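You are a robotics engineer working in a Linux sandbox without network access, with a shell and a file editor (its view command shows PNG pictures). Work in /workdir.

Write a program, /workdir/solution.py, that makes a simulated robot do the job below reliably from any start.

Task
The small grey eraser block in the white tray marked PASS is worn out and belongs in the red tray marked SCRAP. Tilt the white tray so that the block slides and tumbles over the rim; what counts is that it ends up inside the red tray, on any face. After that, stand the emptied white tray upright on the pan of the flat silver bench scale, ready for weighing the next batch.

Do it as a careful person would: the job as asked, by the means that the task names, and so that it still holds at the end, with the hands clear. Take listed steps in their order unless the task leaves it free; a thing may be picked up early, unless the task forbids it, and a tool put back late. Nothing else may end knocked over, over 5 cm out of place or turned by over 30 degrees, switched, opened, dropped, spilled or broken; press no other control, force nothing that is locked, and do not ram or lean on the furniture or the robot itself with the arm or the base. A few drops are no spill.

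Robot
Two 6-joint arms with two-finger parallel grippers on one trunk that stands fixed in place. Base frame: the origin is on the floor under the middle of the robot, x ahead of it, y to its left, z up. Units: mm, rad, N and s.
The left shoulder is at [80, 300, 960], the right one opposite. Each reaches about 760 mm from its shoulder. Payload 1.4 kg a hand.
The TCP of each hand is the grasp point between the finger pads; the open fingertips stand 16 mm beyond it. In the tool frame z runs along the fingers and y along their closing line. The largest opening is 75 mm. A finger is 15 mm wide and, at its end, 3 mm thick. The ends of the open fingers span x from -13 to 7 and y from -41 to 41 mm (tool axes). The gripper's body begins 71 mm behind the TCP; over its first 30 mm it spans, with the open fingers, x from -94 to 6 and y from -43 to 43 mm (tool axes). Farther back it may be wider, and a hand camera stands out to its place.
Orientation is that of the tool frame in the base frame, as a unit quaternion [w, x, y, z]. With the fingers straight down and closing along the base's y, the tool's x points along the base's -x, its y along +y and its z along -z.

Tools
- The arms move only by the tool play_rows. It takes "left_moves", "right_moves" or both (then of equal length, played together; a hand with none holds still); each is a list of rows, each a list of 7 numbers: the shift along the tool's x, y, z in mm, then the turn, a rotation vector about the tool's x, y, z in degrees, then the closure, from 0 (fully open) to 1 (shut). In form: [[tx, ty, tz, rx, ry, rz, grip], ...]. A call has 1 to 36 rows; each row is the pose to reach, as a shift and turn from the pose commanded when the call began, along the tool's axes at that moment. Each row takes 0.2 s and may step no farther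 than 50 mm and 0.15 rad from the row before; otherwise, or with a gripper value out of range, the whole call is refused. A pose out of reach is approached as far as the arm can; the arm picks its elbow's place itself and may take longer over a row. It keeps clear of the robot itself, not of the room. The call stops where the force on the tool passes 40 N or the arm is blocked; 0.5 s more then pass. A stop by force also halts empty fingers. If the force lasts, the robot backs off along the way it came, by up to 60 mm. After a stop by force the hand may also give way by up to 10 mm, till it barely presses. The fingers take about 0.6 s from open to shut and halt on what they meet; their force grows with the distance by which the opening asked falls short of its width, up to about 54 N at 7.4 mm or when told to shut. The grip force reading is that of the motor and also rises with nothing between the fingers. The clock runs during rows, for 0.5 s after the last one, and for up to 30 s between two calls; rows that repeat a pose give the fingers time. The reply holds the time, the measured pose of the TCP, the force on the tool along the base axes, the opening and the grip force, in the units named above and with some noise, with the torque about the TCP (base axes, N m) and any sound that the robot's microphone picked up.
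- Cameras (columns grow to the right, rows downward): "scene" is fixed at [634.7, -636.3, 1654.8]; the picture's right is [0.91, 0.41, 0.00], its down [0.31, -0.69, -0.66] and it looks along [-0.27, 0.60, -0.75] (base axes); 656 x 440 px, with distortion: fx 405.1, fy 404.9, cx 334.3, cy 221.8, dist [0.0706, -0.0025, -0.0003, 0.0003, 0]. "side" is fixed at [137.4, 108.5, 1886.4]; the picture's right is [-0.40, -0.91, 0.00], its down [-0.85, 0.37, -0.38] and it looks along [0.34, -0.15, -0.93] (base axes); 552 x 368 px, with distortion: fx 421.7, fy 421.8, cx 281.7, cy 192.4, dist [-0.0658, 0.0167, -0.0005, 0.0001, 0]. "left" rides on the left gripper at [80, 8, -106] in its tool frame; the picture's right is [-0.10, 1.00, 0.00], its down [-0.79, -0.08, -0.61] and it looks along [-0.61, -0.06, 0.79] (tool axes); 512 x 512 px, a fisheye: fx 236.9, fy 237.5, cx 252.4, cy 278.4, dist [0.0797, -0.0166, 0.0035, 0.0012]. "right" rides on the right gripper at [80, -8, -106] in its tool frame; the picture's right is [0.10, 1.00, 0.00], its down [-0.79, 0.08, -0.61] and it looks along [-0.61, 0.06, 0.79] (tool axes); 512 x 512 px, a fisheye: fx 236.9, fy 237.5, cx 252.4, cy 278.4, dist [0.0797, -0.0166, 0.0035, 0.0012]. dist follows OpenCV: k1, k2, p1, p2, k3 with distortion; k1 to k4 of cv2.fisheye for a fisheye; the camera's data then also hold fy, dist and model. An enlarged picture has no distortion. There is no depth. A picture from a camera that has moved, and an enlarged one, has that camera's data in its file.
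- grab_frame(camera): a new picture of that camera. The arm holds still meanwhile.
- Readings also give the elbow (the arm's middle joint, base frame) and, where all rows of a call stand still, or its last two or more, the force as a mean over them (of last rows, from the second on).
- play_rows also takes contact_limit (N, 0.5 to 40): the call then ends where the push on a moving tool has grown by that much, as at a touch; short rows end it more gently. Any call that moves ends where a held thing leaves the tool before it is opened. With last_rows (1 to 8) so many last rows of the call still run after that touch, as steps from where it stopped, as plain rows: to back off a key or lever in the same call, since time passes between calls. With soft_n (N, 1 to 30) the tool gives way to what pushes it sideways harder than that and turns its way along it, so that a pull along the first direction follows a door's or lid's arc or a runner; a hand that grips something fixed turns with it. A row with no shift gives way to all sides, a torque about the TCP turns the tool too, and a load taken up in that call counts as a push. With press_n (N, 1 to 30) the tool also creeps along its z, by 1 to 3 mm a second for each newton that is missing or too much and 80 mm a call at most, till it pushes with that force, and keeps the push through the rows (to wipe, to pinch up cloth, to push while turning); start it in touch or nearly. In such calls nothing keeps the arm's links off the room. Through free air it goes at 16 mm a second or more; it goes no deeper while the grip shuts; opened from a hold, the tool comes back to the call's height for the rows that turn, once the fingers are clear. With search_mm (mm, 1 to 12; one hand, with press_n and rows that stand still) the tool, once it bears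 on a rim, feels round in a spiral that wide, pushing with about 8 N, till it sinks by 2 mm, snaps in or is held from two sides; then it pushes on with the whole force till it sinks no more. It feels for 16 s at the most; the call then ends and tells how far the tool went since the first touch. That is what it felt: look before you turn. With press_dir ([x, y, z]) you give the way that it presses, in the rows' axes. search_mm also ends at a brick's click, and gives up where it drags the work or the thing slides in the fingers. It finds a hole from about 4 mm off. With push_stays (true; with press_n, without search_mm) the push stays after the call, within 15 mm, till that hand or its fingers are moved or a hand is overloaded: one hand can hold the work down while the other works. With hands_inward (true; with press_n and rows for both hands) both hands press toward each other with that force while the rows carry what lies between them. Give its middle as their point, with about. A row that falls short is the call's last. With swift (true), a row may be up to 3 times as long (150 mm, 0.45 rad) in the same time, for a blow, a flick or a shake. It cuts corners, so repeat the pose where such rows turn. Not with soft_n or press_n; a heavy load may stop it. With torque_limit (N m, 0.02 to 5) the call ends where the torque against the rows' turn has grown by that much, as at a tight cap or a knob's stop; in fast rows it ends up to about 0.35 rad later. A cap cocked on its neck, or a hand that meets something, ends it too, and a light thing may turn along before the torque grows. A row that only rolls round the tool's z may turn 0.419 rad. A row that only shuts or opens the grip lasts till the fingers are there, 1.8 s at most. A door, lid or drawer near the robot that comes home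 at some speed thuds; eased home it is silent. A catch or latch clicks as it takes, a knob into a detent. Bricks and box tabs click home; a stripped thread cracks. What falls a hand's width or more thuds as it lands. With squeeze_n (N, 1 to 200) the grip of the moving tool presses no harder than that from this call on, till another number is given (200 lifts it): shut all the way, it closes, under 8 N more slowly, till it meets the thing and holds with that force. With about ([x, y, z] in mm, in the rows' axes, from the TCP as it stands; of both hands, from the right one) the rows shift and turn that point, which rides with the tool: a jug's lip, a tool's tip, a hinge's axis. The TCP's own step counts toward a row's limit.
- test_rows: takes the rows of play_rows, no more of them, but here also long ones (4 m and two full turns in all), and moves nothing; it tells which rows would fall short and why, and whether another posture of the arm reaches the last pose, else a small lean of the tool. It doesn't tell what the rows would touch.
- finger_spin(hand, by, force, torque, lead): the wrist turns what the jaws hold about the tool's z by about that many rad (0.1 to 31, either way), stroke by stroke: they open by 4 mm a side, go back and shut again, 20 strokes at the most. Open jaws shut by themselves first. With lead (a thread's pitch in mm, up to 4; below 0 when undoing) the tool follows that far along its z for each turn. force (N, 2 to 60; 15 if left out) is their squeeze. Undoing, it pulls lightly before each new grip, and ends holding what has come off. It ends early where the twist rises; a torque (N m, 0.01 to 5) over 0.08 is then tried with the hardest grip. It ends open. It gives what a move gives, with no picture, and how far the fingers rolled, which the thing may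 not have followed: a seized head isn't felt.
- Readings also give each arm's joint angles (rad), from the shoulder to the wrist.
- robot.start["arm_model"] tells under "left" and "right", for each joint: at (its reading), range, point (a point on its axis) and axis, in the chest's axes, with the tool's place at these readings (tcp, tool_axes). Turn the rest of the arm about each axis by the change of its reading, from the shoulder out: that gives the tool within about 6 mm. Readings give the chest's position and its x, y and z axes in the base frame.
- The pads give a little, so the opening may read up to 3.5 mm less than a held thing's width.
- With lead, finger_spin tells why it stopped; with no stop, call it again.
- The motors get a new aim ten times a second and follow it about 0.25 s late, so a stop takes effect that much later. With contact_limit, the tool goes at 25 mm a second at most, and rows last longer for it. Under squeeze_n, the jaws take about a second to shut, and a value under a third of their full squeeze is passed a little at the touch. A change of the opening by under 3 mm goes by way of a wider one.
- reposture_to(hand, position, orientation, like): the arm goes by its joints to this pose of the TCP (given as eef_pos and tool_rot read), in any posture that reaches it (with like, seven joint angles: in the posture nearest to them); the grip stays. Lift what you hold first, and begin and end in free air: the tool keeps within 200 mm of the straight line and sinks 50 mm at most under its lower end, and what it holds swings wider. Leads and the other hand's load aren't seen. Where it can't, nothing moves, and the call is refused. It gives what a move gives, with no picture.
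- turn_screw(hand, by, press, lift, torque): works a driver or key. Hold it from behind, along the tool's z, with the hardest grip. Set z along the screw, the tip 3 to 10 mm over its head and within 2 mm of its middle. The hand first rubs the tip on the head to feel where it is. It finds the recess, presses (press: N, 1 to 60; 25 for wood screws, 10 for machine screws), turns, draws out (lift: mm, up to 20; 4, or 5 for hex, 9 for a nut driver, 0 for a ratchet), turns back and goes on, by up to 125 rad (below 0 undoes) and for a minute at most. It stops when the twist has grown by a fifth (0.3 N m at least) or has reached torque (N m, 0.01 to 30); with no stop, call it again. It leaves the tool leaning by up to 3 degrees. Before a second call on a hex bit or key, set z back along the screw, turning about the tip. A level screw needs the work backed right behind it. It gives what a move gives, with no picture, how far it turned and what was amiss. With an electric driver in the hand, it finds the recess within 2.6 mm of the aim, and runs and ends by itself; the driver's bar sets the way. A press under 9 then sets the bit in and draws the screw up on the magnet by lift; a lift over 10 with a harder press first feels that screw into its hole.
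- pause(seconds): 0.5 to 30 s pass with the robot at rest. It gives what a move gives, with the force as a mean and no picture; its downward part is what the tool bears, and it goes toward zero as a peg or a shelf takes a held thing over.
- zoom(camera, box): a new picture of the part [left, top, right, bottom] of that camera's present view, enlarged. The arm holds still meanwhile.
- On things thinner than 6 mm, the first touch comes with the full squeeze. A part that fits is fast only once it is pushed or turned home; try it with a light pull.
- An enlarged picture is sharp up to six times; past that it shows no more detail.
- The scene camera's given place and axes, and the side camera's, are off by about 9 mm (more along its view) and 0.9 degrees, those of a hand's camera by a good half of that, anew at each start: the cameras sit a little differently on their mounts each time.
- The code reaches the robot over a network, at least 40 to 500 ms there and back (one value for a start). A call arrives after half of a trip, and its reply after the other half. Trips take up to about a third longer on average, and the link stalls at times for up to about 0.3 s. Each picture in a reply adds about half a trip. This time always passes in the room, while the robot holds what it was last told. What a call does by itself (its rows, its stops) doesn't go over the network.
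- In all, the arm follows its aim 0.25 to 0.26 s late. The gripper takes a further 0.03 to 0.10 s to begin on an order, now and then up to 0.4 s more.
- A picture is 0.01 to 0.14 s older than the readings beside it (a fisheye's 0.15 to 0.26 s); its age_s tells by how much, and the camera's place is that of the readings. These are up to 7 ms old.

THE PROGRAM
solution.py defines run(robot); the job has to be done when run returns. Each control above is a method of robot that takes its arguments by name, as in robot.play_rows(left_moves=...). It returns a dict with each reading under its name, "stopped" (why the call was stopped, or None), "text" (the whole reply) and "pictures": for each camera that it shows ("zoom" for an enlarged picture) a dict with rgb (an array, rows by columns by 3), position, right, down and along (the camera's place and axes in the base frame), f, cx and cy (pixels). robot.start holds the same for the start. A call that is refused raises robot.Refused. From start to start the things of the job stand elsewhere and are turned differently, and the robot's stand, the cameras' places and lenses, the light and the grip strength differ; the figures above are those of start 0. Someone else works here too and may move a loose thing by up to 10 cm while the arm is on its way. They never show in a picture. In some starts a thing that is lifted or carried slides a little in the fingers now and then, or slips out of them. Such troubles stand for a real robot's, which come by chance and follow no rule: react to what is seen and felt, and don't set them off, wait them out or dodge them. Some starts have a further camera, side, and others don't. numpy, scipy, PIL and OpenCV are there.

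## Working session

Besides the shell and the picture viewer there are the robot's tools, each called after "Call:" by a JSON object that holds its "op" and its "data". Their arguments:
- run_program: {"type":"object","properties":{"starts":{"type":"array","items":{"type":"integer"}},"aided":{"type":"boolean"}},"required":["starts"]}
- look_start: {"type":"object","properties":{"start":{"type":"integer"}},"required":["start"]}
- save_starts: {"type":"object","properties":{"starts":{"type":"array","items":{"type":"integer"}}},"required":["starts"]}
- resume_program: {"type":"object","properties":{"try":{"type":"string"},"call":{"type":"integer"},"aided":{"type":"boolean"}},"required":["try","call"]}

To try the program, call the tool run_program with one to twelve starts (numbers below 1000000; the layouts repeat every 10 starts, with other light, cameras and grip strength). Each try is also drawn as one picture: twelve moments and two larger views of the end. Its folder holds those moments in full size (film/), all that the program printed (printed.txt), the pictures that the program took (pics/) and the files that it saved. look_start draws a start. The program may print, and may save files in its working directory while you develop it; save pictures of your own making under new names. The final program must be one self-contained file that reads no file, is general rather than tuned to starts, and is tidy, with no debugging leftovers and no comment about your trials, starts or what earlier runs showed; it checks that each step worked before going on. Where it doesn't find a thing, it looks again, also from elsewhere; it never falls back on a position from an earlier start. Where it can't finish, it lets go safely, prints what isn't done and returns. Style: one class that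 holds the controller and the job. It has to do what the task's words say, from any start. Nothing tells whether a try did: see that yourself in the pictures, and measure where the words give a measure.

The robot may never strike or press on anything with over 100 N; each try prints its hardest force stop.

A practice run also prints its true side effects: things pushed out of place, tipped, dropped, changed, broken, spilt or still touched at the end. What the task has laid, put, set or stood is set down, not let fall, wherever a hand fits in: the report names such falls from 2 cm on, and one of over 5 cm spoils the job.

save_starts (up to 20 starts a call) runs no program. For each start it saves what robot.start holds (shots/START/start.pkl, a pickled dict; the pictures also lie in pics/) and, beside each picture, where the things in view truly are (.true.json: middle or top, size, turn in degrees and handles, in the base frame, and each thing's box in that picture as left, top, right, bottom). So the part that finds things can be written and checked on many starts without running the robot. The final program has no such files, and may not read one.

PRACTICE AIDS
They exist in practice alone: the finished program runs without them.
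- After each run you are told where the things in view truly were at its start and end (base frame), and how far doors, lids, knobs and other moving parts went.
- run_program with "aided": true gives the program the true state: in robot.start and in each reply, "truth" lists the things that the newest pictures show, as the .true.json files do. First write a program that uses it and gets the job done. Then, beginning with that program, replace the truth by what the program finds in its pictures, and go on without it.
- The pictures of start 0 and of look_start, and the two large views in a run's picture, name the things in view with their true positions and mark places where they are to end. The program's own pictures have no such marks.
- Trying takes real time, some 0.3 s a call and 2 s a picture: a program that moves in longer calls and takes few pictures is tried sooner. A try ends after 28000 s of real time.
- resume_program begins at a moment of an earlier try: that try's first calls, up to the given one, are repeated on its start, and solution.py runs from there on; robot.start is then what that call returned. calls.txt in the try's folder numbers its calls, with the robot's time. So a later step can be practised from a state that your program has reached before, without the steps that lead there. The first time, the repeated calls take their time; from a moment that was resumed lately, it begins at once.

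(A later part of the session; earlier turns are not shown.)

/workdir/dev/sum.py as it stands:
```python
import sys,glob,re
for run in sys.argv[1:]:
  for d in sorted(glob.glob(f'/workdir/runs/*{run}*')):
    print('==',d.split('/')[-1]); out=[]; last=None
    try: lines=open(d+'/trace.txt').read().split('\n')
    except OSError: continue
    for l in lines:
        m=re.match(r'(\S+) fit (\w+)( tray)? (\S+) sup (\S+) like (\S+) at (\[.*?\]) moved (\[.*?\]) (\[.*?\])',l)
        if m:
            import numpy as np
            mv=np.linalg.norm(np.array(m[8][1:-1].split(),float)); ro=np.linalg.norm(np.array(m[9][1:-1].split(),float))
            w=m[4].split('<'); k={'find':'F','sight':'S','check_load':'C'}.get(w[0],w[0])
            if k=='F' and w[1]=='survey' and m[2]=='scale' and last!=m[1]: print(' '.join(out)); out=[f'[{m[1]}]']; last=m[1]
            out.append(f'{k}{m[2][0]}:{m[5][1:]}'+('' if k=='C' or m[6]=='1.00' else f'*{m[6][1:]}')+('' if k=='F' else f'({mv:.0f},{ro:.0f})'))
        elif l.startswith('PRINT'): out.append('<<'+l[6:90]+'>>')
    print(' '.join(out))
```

Call:
{"op": "run_program", "data": {"starts": [43,46,47,48,49,50,52,53,54,55]}}

```text
start 43: the program ran to its end; ended at 114 s after 71 calls; force stops 0; side effects: none; picture: runs/012_start43/film.png
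truly, at the start (base frame, mm): deck eraser block middle [500.0, 0.0, 921.0], turned -90.0 degrees; parts tray middle [486.0, -238.0, 917.0], turned 121.0 degrees; parts tray middle [500.0, 0.0, 917.0], turned -90.0 degrees; bench scale pan top [508.0, 230.0, 918.0], turned -90.0 degrees; bench scale tare button middle [404.0, 175.0, 919.0], slid to -0.0 (shut 0.0, open 2.0); bench scale middle [490.0, 230.0, 909.0], turned -90.0 degrees; suction cup middle [660.0, -160.0, 920.0], turned 10.0 degrees; torn suction cup middle [700.0, -230.0, 920.0], turned 10.0 degrees; dust roller middle [710.0, 399.0, 912.0], turned -90.0 degrees; main switch middle [347.0, 699.0, 800.0], turned to 90.0 degrees (shut 0.0, open 90.0)
truly, at the end (base frame, mm): deck eraser block middle [477.0, -249.0, 921.0], turned 119.0 degrees; parts tray middle [486.0, -238.0, 917.0], turned 121.0 degrees; parts tray middle [510.0, 230.0, 935.0], turned -90.0 degrees; bench scale pan top [508.0, 230.0, 918.0], turned -90.0 degrees; bench scale tare button middle [404.0, 175.0, 919.0], slid to -0.0 (shut 0.0, open 2.0); bench scale middle [490.0, 230.0, 909.0], turned -90.0 degrees
truly, parts that move: bench scale tare button slides from 0 (shut) to 2 (open) mm: -0 at the start, -0 to -0 on the way, -0 at the end; main switch turns from 0 (shut) to 90 (open) degrees: 90 at the start, 90 to 90 on the way, 90 at the end; dust roller drum turns from 0 (shut) to 360 (open) degrees: -0 at the start, -0 to -0 on the way, -0 at the end; number pad ok key slides from 0 (shut) to 2 (open) mm: -0 at the start, -0 to -0 on the way, -0 at the end; number pad clear key slides from 0 (shut) to 2 (open) mm: -0 at the start, -0 to -0 on the way, -0 at the end
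108.0 Done.

start 46: the program ran to its end; ended at 112 s after 63 calls; force stops 0; side effects: none; picture: runs/012_start46/film.png
truly, at the start (base frame, mm): deck eraser block middle [500.0, -100.0, 921.0], turned -90.0 degrees; parts tray middle [439.0, -288.0, 917.0], turned -37.0 degrees; parts tray middle [500.0, -100.0, 917.0], turned -90.0 degrees; bench scale pan top [508.0, 130.0, 918.0], turned -90.0 degrees; bench scale tare button middle [404.0, 75.0, 919.0], slid to -0.0 (shut 0.0, open 2.0); bench scale middle [490.0, 130.0, 909.0], turned -90.0 degrees; main switch middle [347.0, 599.0, 800.0], turned to 90.0 degrees (shut 0.0, open 90.0); dust roller middle [710.0, 299.0, 912.0], turned -90.0 degrees
truly, at the end (base frame, mm): deck eraser block middle [426.0, -305.0, 921.0], turned 133.0 degrees; parts tray middle [438.0, -288.0, 917.0], turned -37.0 degrees; parts tray middle [523.0, 128.0, 935.0], turned -90.0 degrees; bench scale pan top [508.0, 130.0, 918.0], turned -90.0 degrees; bench scale tare button middle [404.0, 75.0, 919.0], slid to -0.0 (shut 0.0, open 2.0); bench scale middle [490.0, 130.0, 909.0], turned -90.0 degrees; suction cup middle [660.0, -260.0, 920.0], turned 10.0 degrees
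truly, parts that move: bench scale tare button slides from 0 (shut) to 2 (open) mm: -0 at the start, -0 to -0 on the way, -0 at the end; main switch turns from 0 (shut) to 90 (open) degrees: 90 at the start, 90 to 90 on the way, 90 at the end; dust roller drum turns from 0 (shut) to 360 (open) degrees: -0 at the start, -0 to -0 on the way, -0 at the end; number pad ok key slides from 0 (shut) to 2 (open) mm: -0 at the start, -0 to -0 on the way, -0 at the end
105.5 Done.

start 47: the program ran to its end; ended at 158 s after 69 calls; force stops 0; side effects: none; picture: runs/012_start47/film.png
truly, at the start (base frame, mm): deck eraser block middle [500.0, -50.0, 921.0], turned -90.0 degrees; parts tray middle [497.0, -381.0, 917.0], turned 126.0 degrees; parts tray middle [500.0, -50.0, 917.0], turned -90.0 degrees; bench scale pan top [508.0, 180.0, 918.0], turned -90.0 degrees; bench scale tare button middle [404.0, 125.0, 919.0], slid to -0.0 (shut 0.0, open 2.0); bench scale middle [490.0, 180.0, 909.0], turned -90.0 degrees; suction cup middle [660.0, -210.0, 920.0], turned 10.0 degrees; main switch middle [347.0, 649.0, 800.0], turned to 90.0 degrees (shut 0.0, open 90.0); torn suction cup middle [700.0, -280.0, 920.0], turned 10.0 degrees; dust roller middle [710.0, 349.0, 912.0], turned -90.0 degrees; test coupon middle [680.0, -90.0, 901.0], turned -104.0 degrees; suction cup middle [750.0, -220.0, 920.0], turned 10.0 degrees
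truly, at the end (base frame, mm): deck eraser block middle [494.0, -386.0, 921.0], turned 101.0 degrees; parts tray middle [496.0, -380.0, 917.0], turned 126.0 degrees; parts tray middle [506.0, -123.0, 917.0], turned -83.0 degrees; bench scale pan top [508.0, 180.0, 918.0], turned -90.0 degrees; bench scale tare button middle [404.0, 125.0, 919.0], slid to -0.0 (shut 0.0, open 2.0); bench scale middle [490.0, 180.0, 909.0], turned -90.0 degrees; main switch middle [347.0, 649.0, 800.0], turned to 90.0 degrees (shut 0.0, open 90.0); suction cup middle [660.0, -210.0, 920.0], turned 10.0 degrees
truly, parts that move: bench scale tare button slides from 0 (shut) to 2 (open) mm: -0 at the start, -0 to -0 on the way, -0 at the end; main switch turns from 0 (shut) to 90 (open) degrees: 90 at the start, 90 to 90 on the way, 90 at the end; exposure timer turns from 0 (shut) to 180 (open) degrees: 0 at the start, 0 to 0 on the way, 0 at the end
62.4 Trouble: the tray has left the fingers.
68.9 Trouble: the scale is out of reach.
68.9 Trouble: the scale is out of reach.
68.9 Trouble: the scale is out of reach.
68.9 Trouble: the scale is out of reach.
68.9 Trouble: the scale is out of reach.
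68.9 Trouble: the scale is out of reach.
68.9 Trouble: the scale is out of reach.
68.9 Trouble: the scale is out of reach.
68.9 Trouble: the scale is out of reach.
68.9 Trouble: the scale is out of reach.
68.9 Trouble: the scale is out of reach.
68.9 Trouble: the scale is out of reach.
68.9 Trouble: the scale is out of reach.
68.9 Not done: the white tray is not on the scale.

start 48: the program ran to its end; ended at 110 s after 63 calls; force stops 0; side effects: none; picture: runs/012_start48/film.png
truly, at the start (base frame, mm): deck eraser block middle [500.0, 0.0, 921.0], turned -90.0 degrees; parts tray middle [562.0, -283.0, 917.0], turned 81.0 degrees; parts tray middle [500.0, 0.0, 917.0], turned -90.0 degrees; bench scale pan top [508.0, 230.0, 918.0], turned -90.0 degrees; bench scale tare button middle [404.0, 175.0, 919.0], slid to -0.0 (shut 0.0, open 2.0); bench scale middle [490.0, 230.0, 909.0], turned -90.0 degrees; suction cup middle [660.0, -160.0, 920.0], turned 10.0 degrees; torn suction cup middle [700.0, -230.0, 920.0], turned 10.0 degrees; dust roller middle [710.0, 399.0, 912.0], turned -90.0 degrees; main switch middle [347.0, 699.0, 800.0], turned to 90.0 degrees (shut 0.0, open 90.0)
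truly, at the end (base frame, mm): deck eraser block middle [552.0, -293.0, 921.0], turned 107.0 degrees; parts tray middle [564.0, -283.0, 917.0], turned 81.0 degrees; parts tray middle [506.0, 223.0, 935.0], turned -93.0 degrees; bench scale pan top [508.0, 230.0, 918.0], turned -90.0 degrees; bench scale tare button middle [404.0, 175.0, 919.0], slid to -0.0 (shut 0.0, open 2.0); bench scale middle [490.0, 230.0, 909.0], turned -90.0 degrees
truly, parts that move: bench scale tare button slides from 0 (shut) to 2 (open) mm: -0 at the start, -0 to -0 on the way, -0 at the end; main switch turns from 0 (shut) to 90 (open) degrees: 90 at the start, 90 to 90 on the way, 90 at the end; exposure timer turns from 0 (shut) to 180 (open) degrees: 0 at the start, 0 to 0 on the way, 0 at the end; exposure box start button slides from 0 (shut) to 4 (open) mm: -0 at the start, -0 to -0 on the way, -0 at the end; dust roller drum turns from 0 (shut) to 360 (open) degrees: -0 at the start, -0 to -0 on the way, -0 at the end; number pad ok key slides from 0 (shut) to 2 (open) mm: -0 at the start, -0 to -0 on the way, -0 at the end
104.3 Done.

start 49: the program ran to its end; ended at 136 s after 75 calls; force stops 0; side effects: none; picture: runs/012_start49/film.png
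truly, at the start (base frame, mm): deck eraser block middle [450.0, 0.0, 921.0], turned -90.0 degrees; parts tray middle [379.0, -252.0, 917.0], turned 25.0 degrees; parts tray middle [450.0, 0.0, 917.0], turned -90.0 degrees; bench scale pan top [458.0, 230.0, 918.0], turned -90.0 degrees; bench scale tare button middle [354.0, 175.0, 919.0], slid to -0.0 (shut 0.0, open 2.0); bench scale middle [440.0, 230.0, 909.0], turned -90.0 degrees; dust roller middle [660.0, 399.0, 912.0], turned -90.0 degrees; test coupon middle [660.0, 100.0, 901.0], turned -82.0 degrees
truly, at the end (base frame, mm): deck eraser block middle [367.0, -264.0, 921.0], turned 129.0 degrees; parts tray middle [379.0, -252.0, 917.0], turned 25.0 degrees; parts tray middle [462.0, 233.0, 935.0], turned -90.0 degrees; bench scale pan top [458.0, 230.0, 918.0], turned -90.0 degrees; bench scale tare button middle [354.0, 175.0, 919.0], slid to -0.0 (shut 0.0, open 2.0); bench scale middle [440.0, 230.0, 909.0], turned -90.0 degrees; dust roller middle [660.0, 399.0, 912.0], turned -90.0 degrees; suction cup middle [610.0, -160.0, 920.0], turned 10.0 degrees; torn suction cup middle [650.0, -230.0, 920.0], turned 10.0 degrees
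truly, parts that move: bench scale tare button slides from 0 (shut) to 2 (open) mm: -0 at the start, -0 to -0 on the way, -0 at the end; main switch turns from 0 (shut) to 90 (open) degrees: 90 at the start, 90 to 90 on the way, 90 at the end; dust roller drum turns from 0 (shut) to 360 (open) degrees: -0 at the start, -0 to -0 on the way, -0 at the end
82.5 Trouble: the white tray was moved.
126.6 Done.

start 50: the program ran to its end; ended at 159 s after 93 calls; force stops 0; side effects: none; picture: runs/012_start50/film.png
truly, at the start (base frame, mm): deck eraser block middle [500.0, 50.0, 921.0], turned -90.0 degrees; parts tray middle [542.0, -292.0, 917.0], turned -110.0 degrees; parts tray middle [500.0, 50.0, 917.0], turned -90.0 degrees; bench scale pan top [508.0, 280.0, 918.0], turned -90.0 degrees; bench scale tare button middle [404.0, 225.0, 919.0], slid to -0.0 (shut 0.0, open 2.0); bench scale middle [490.0, 280.0, 909.0], turned -90.0 degrees; suction cup middle [660.0, -110.0, 920.0], turned 10.0 degrees; torn suction cup middle [700.0, -180.0, 920.0], turned 10.0 degrees; dust roller middle [710.0, 449.0, 912.0], turned -90.0 degrees; test coupon middle [710.0, 150.0, 901.0], turned -82.0 degrees
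truly, at the end (base frame, mm): deck eraser block middle [552.0, -299.0, 921.0], turned 112.0 degrees; parts tray middle [543.0, -293.0, 917.0], turned -110.0 degrees; parts tray middle [512.0, 273.0, 935.0], turned -91.0 degrees; bench scale pan top [508.0, 280.0, 918.0], turned -90.0 degrees; bench scale tare button middle [404.0, 225.0, 919.0], slid to -0.0 (shut 0.0, open 2.0); bench scale middle [490.0, 280.0, 909.0], turned -90.0 degrees
truly, parts that move: bench scale tare button slides from 0 (shut) to 2 (open) mm: -0 at the start, -0 to -0 on the way, -0 at the end; exposure timer turns from 0 (shut) to 180 (open) degrees: 0 at the start, 0 to 0 on the way, 0 at the end; exposure box start button slides from 0 (shut) to 4 (open) mm: -0 at the start, -0 to -0 on the way, -0 at the end; dust roller drum turns from 0 (shut) to 360 (open) degrees: -0 at the start, -0 to -0 on the way, -0 at the end; number pad ok key slides from 0 (shut) to 2 (open) mm: -0 at the start, -0 to -0 on the way, -0 at the end; main switch turns from 0 (shut) to 90 (open) degrees: 90 at the start, 90 to 90 on the way, 90 at the end; number pad clear key slides from 0 (shut) to 2 (open) mm: -0 at the start, -0 to -0 on the way, -0 at the end
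149.0 Done.

start 52: the program ran to its end; ended at 118 s after 66 calls; force stops 0; side effects: none; picture: runs/012_start52/film.png
truly, at the start (base frame, mm): deck eraser block middle [500.0, 0.0, 921.0], turned -90.0 degrees; parts tray middle [602.0, -306.0, 917.0], turned -96.0 degrees; parts tray middle [500.0, 0.0, 917.0], turned -90.0 degrees; bench scale pan top [508.0, 230.0, 918.0], turned -90.0 degrees; bench scale tare button middle [404.0, 175.0, 919.0], slid to -0.0 (shut 0.0, open 2.0); bench scale middle [490.0, 230.0, 909.0], turned -90.0 degrees; suction cup middle [660.0, -160.0, 920.0], turned 10.0 degrees; torn suction cup middle [700.0, -230.0, 920.0], turned 10.0 degrees; dust roller middle [710.0, 399.0, 912.0], turned -90.0 degrees; main switch middle [347.0, 699.0, 800.0], turned to 90.0 degrees (shut 0.0, open 90.0)
truly, at the end (base frame, mm): deck eraser block middle [590.0, -314.0, 921.0], turned 115.0 degrees; parts tray middle [602.0, -306.0, 917.0], turned -96.0 degrees; parts tray middle [511.0, 231.0, 935.0], turned -89.0 degrees; bench scale pan top [508.0, 230.0, 918.0], turned -90.0 degrees; bench scale tare button middle [404.0, 175.0, 919.0], slid to -0.0 (shut 0.0, open 2.0); bench scale middle [490.0, 230.0, 909.0], turned -90.0 degrees
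truly, parts that move: bench scale tare button slides from 0 (shut) to 2 (open) mm: -0 at the start, -0 to -0 on the way, -0 at the end; main switch turns from 0 (shut) to 90 (open) degrees: 90 at the start, 90 to 90 on the way, 90 at the end; exposure timer turns from 0 (shut) to 180 (open) degrees: 0 at the start, 0 to 0 on the way, 0 at the end; exposure box start button slides from 0 (shut) to 4 (open) mm: -0 at the start, -0 to -0 on the way, -0 at the end; exposure box lid turns from 0 (shut) to 100 (open) degrees: -0 at the start, -0 to -0 on the way, -0 at the end; dust roller drum turns from 0 (shut) to 360 (open) degrees: -0 at the start, -0 to -0 on the way, -0 at the end; number pad ok key slides from 0 (shut) to 2 (open) mm: -0 at the start, -0 to -0 on the way, -0 at the end; number pad clear key slides from 0 (shut) to 2 (open) mm: -0 at the start, -0 to -0 on the way, -0 at the end
111.5 Done.

start 53: the program ran to its end; ended at 111 s after 64 calls; force stops 0; side effects: none; picture: runs/012_start53/film.png
truly, at the start (base frame, mm): deck eraser block middle [500.0, 0.0, 921.0], turned -90.0 degrees; parts tray middle [486.0, -238.0, 917.0], turned 121.0 degrees; parts tray middle [500.0, 0.0, 917.0], turned -90.0 degrees; bench scale pan top [508.0, 230.0, 918.0], turned -90.0 degrees; bench scale tare button middle [404.0, 175.0, 919.0], slid to -0.0 (shut 0.0, open 2.0); bench scale middle [490.0, 230.0, 909.0], turned -90.0 degrees; suction cup middle [660.0, -160.0, 920.0], turned 10.0 degrees; torn suction cup middle [700.0, -230.0, 920.0], turned 10.0 degrees; dust roller middle [710.0, 399.0, 912.0], turned -90.0 degrees; main switch middle [347.0, 699.0, 800.0], turned to 90.0 degrees (shut 0.0, open 90.0)
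truly, at the end (base frame, mm): deck eraser block middle [485.0, -237.0, 921.0], turned 95.0 degrees; parts tray middle [485.0, -238.0, 917.0], turned 120.0 degrees; parts tray middle [508.0, 230.0, 935.0], turned -91.0 degrees; bench scale pan top [508.0, 230.0, 918.0], turned -90.0 degrees; bench scale tare button middle [404.0, 175.0, 919.0], slid to -0.0 (shut 0.0, open 2.0); bench scale middle [490.0, 230.0, 909.0], turned -90.0 degrees
truly, parts that move: bench scale tare button slides from 0 (shut) to 2 (open) mm: -0 at the start, -0 to -0 on the way, -0 at the end; main switch turns from 0 (shut) to 90 (open) degrees: 90 at the start, 90 to 90 on the way, 90 at the end; dust roller drum turns from 0 (shut) to 360 (open) degrees: -0 at the start, -0 to -0 on the way, -0 at the end; number pad ok key slides from 0 (shut) to 2 (open) mm: -0 at the start, -0 to -0 on the way, -0 at the end; number pad clear key slides from 0 (shut) to 2 (open) mm: -0 at the start, -0 to -0 on the way, -0 at the end
105.3 Done.

start 54: the program ran to its end; ended at 165 s after 89 calls; force stops 0; side effects: none; picture: runs/012_start54/film.png
truly, at the start (base frame, mm): deck eraser block middle [600.0, 50.0, 921.0], turned -90.0 degrees; parts tray middle [540.0, -259.0, 917.0], turned 83.0 degrees; parts tray middle [600.0, 50.0, 917.0], turned -90.0 degrees; bench scale pan top [608.0, 280.0, 918.0], turned -90.0 degrees; bench scale tare button middle [504.0, 225.0, 919.0], slid to -0.0 (shut 0.0, open 2.0); bench scale middle [590.0, 280.0, 909.0], turned -90.0 degrees; dust roller middle [810.0, 449.0, 912.0], turned -90.0 degrees; test coupon middle [810.0, 150.0, 901.0], turned -82.0 degrees
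truly, at the end (base frame, mm): deck eraser block middle [532.0, -267.0, 921.0], turned 116.0 degrees; parts tray middle [540.0, -259.0, 917.0], turned 83.0 degrees; parts tray middle [609.0, 279.0, 935.0], turned -90.0 degrees; bench scale pan top [608.0, 280.0, 918.0], turned -90.0 degrees; bench scale tare button middle [504.0, 225.0, 919.0], slid to -0.0 (shut 0.0, open 2.0); bench scale middle [590.0, 280.0, 909.0], turned -90.0 degrees
truly, parts that move: bench scale tare button slides from 0 (shut) to 2 (open) mm: -0 at the start, -0 to -0 on the way, -0 at the end; dust roller drum turns from 0 (shut) to 360 (open) degrees: -0 at the start, -0 to -0 on the way, -0 at the end; number pad ok key slides from 0 (shut) to 2 (open) mm: -0 at the start, -0 to -0 on the way, -0 at the end; main switch turns from 0 (shut) to 90 (open) degrees: 90 at the start, 90 to 90 on the way, 90 at the end
157.8 Done.

start 55: the program ran to its end; ended at 185 s after 90 calls; force stops 0; side effects: none; picture: runs/012_start55/film.png
truly, at the start (base frame, mm): deck eraser block middle [500.0, -100.0, 921.0], turned -90.0 degrees; parts tray middle [484.0, -443.0, 917.0], turned 68.0 degrees; parts tray middle [500.0, -100.0, 917.0], turned -90.0 degrees; bench scale pan top [508.0, 130.0, 918.0], turned -90.0 degrees; bench scale tare button middle [404.0, 75.0, 919.0], slid to -0.0 (shut 0.0, open 2.0); bench scale middle [490.0, 130.0, 909.0], turned -90.0 degrees; main switch middle [347.0, 599.0, 800.0], turned to 90.0 degrees (shut 0.0, open 90.0); suction cup middle [660.0, -260.0, 920.0], turned 10.0 degrees; dust roller middle [710.0, 299.0, 912.0], turned -90.0 degrees; torn suction cup middle [700.0, -330.0, 920.0], turned 10.0 degrees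; test coupon middle [680.0, -140.0, 901.0], turned -104.0 degrees; suction cup middle [750.0, -270.0, 920.0], turned 10.0 degrees
truly, at the end (base frame, mm): deck eraser block middle [469.0, -447.0, 921.0], turned 94.0 degrees; parts tray middle [484.0, -442.0, 917.0], turned 68.0 degrees; parts tray middle [495.0, -133.0, 917.0], turned -92.0 degrees; bench scale pan top [508.0, 130.0, 918.0], turned -90.0 degrees; bench scale tare button middle [404.0, 75.0, 919.0], slid to -0.0 (shut 0.0, open 2.0); bench scale middle [490.0, 130.0, 909.0], turned -90.0 degrees; main switch middle [347.0, 599.0, 800.0], turned to 90.0 degrees (shut 0.0, open 90.0); suction cup middle [660.0, -260.0, 920.0], turned 10.0 degrees
truly, parts that move: bench scale tare button slides from 0 (shut) to 2 (open) mm: -0 at the start, -0 to -0 on the way, -0 at the end; main switch turns from 0 (shut) to 90 (open) degrees: 90 at the start, 90 to 90 on the way, 90 at the end
35.5 Trouble: stopped in row 11 (right hand): the held thing left the tool; the comma
105.6 Trouble: the scale is out of reach.
105.6 Trouble: the scale is out of reach.
105.6 Trouble: the scale is out of reach.
105.6 Trouble: the scale is out of reach.
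105.6 Trouble: the scale is out of reach.
105.6 Trouble: the scale is out of reach.
105.6 Trouble: the scale is out of reach.
105.6 Trouble: the scale is out of reach.
105.6 Trouble: the scale is out of reach.
105.6 Trouble: the scale is out of reach.
105.6 Trouble: the scale is out of reach.
105.6 Trouble: the scale is out of reach.
105.6 Not done: the white tray is not on the scale.
```

```bash
cd /workdir && python3 dev/sum.py 012_start46 012_start50 012_start49| cut -c1-300; grep -v "^   pic\|block " runs/012_start47/trace.txt | awk '($1+0>44 && $1+0<65)' | cut -c1-150; grep -h "fit scale\|fit white tray find\|check_load<put<weigh\|offsets" runs/012_start50/trace.txt runs/012_start46/trace.txt | awk '$1+0>60 || /offsets/' | cut -c1-260
```

```text
== 012_start46

[5.3] Fs:.83 Fr:.82 Fw:.83 Sw:.67(16,3) Sw:.61(2,1) Cw:.57(1,0) Cw:.52(3,2) Sr:.63(17,1) Cw:.51(1,1) Sr:.84(7,1) Cw:.53(1,2)
[68.2] Fs:.83 Fr:.81 Fw:.78 Sw:.57(31,6) Sw:.57(2,1) Cw:.60(1,1) Cw:.52(7,1) Ss:.62*.45(7,1) Cw:.52(1,0)
[105.5] Fs:.83 Fr:.82 Fw:.75 <<Done.>>
== 012_start50

[9.4] Fs:.83 Fr:.85 Fw:.84 Sw:.62(40,6) Sw:.57(3,0) Cw:.58(5,1) Cw:.54(4,4) Sr:.61(24,5) Cw:.54(1,1) Sr:.83(21,3) Cw:.56(8,7)
[76.6] Fs:.83 Fr:.86 Fw:.82 Sw:.67(18,2) Sw:.69(3,1) Cw:.64(2,0) Cw:.57(1,0) Ss:.67*.45(35,4) Cw:.60(3,1)
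[113.2] Fs:.69 Fr:.86 Fw:.66 Sw:.77(13,3) Sw:.76(4,0) Cw:.65(3,0) Cw:.63(1,0) Ss:.79*.45(14,2) Cw:.64(1,0)
[149.0] Fs:.69 Fr:.86 Fw:.28*.68 Fw:.80 <<Done.>>
== 012_start49

[5.5] Fs:.71 Fr:.84 Fw:.84 Sw:.71(12,3) Sw:.59(4,1) Cw:.57(3,0) Cw:.52(3,2) Sr:.80(8,3) Cw:.54(1,1) Sr:.83(9,1) Cw:.53(6,1)
[66.9] Fs:.70 Fr:.84 Fw:.78 Sw:.61(6,3) Sw:.78(76,1) <<Trouble: the white tray was moved.>>
[89.4] Fs:.69 Fr:.84 Fw:.78 Sw:.62(3,3) Sw:.53(3,0) Cw:.49(4,1) Cw:.50(8,1) Ss:.90(10,4) Cw:.56(4,1)
[126.6] Fs:.59 Fr:.84 Fw:.80 <<Done.>>
45.4 play_rows move<follow<pour<empty_tray right n=20 at [447.5, -440.3, 1095.0] F [-0.9, -0.8, -0.3] gap 2.3 57.3 
45.4 fit white tray check_load<pour<empty_tray sup 0.48 like 0.00 at [ 499.5 -454.  1047.6] moved [-1.7 -1.2 -2.5] [-0.3 -0.7  0. ]
45.4 fit red tray sight<sight<sight_goal<pour<empty_tray sup 0.91 like 1.00 at [ 486.9 -385.1  900.2] moved [-4.5 -4.1 -0.4] [-0.6  0.7 -0.2] narrow 0
47.2 play_rows move<settle<pour<empty_tray right n=3 at [450.2, -422.7, 1089.4] F [2.3, 1.3, 0.0] gap 2.3 57.5 
48.1 play_rows move<settle<pour<empty_tray right n=1 at [450.7, -421.2, 1091.1] F [1.6, 1.1, -0.9] gap 2.3 56.5 
52.7 play_rows move<pour<empty_tray right n=19 at [441.1, -386.1, 1092.5] F [1.1, 1.2, 0.9] gap 2.3 57.2 
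54.4 play_rows move<move_tool<pour<empty_tray right n=5 at [452.6, -419.2, 1101.4] F [0.0, 0.1, -3.6] gap 2.3 56.9 
62.4 play_rows move<go_back<pour<empty_tray right n=36 at [444.0, -132.3, 1006.6] F [-1.1, 0.4, -1.1] gap 0.0 43.4 
64.0 play_rows move<set_fingers<recover right n=3 at [443.8, -132.1, 1006.5] F [4.1, 1.6, 1.3] gap 38.0 0.1 
76.6 fit scale find<survey sup 0.83 like 1.00 at [506.7 273.6 876.5] moved [  2.5  10.9 -13.7] [ 0.3 -0.2 -0.1]
76.6 fit white tray find<survey sup 0.82 like 1.00 at [521.4  38.8 888.4] moved [  3.3  10.6 -16.3] [-0.9  0.  -0.2]
102.1 fit scale sight<sight<sight_goal<weigh_tray sup 0.67 like 0.45 at [500.7 284.2 890.2] moved [ 15.4  29.6 -11.3] [ 3.4 -1.3  2. ] narrow 0.35
104.2 fit white tray check_load<put<weigh_tray sup 0.60 like 1.00 at [479.5 280.8 923.9] moved [-0.3  0.  -3.3] [ 0.1 -0.6 -0.1]
113.2 fit scale find<survey sup 0.69 like 1.00 at [506.8 273.7 876.3] moved [  2.1   7.8 -10.7] [0.1 0.1 0.1]
113.2 fit white tray find<survey sup 0.66 like 1.00 at [492.3 260.5 902.3] moved [ 2.9  3.1 -5.4] [-1.2 -0.2 -0.9]
135.7 fit scale sight<sight<sight_goal<weigh_tray sup 0.79 like 0.45 at [500.  278.5 900.4] moved [ 1.  13.9  0.6] [2.  0.1 1.1] narrow 0.79
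137.2 fit white tray check_load<put<weigh_tray sup 0.64 like 1.00 at [515.  276.3 942.9] moved [-0.9 -0.2 -0.2] [-0.1  0.1  0. ]
149.0 fit scale find<survey sup 0.69 like 1.00 at [506.6 273.3 876.7] moved [  2.4  11.2 -13.5] [ 0.7 -0.4  0.1]
149.0 fit white tray find<survey sup 0.28 like 0.68 at [470.7 211.7 899.2] moved [ 2.   1.3 -1.1] [-0.6  0.  -0.2]
149.0 fit white tray find<survey sup 0.80 like 1.00 at [523.1 267.9 920.5] moved [-2.8 -4.3 12.9] [-1.   0.4 -0.3]
offsets [array([ 0. , -0.3, -0.6,  1. , -0.3,  0.8]), array([-0. ,  1.1,  0.9,  1.6, -3.7, -2.7])] errors {'scene': [array([-6.7,  9.9]), array([-23.9,   3.4]), array([-1.5, 21.5]), array([-2.4, 33.9]), array([-7.9, 26.7]), array([-3.2, 28.3])], 'side': [], 'l
68.2 fit scale find<survey sup 0.83 like 1.00 at [473.  135.2 884.4] moved [-6.  -0.  -6.3] [ 0.1 -0.1  0. ]
68.2 fit white tray find<survey sup 0.78 like 1.00 at [488.3 -95.6 897.3] moved [-1.6 -0.6 -3.9] [ 0.5  0.2 -0.2]
95.2 fit scale sight<sight<sight_goal<weigh_tray sup 0.62 like 0.45 at [490.6 132.8 899. ] moved [-1.4  6.9 -1.9] [ 1.2  0.2 -0.1] narrow 0.62
96.4 fit white tray check_load<put<weigh_tray sup 0.52 like 1.00 at [506.6 131.4 933.9] moved [ 0.4 -0.  -0.7] [-0.1  0.1 -0.1]
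105.5 fit scale find<survey sup 0.83 like 1.00 at [473.1 135.2 884.7] moved [-5.5 -0.1 -5.5] [ 0.  -0.2  0.1]
105.5 fit white tray find<survey sup 0.75 like 1.00 at [513.6 133.3 912.9] moved [ 4.4 -0.2  5.4] [-0.4 -1.   0.3]
offsets [array([-0. ,  0.7,  0.4,  3.6,  1.3,  1.8]), array([ 0. , -0.6,  0.3,  0.8,  0.9,  2.1])] errors {'scene': [array([  3.6, -10.3]), array([12.2, -6.2]), array([-8.4, -9.3]), array([ 7.4, -3.2])], 'side': [], 'left': [], 'right': []} cpu 25
```

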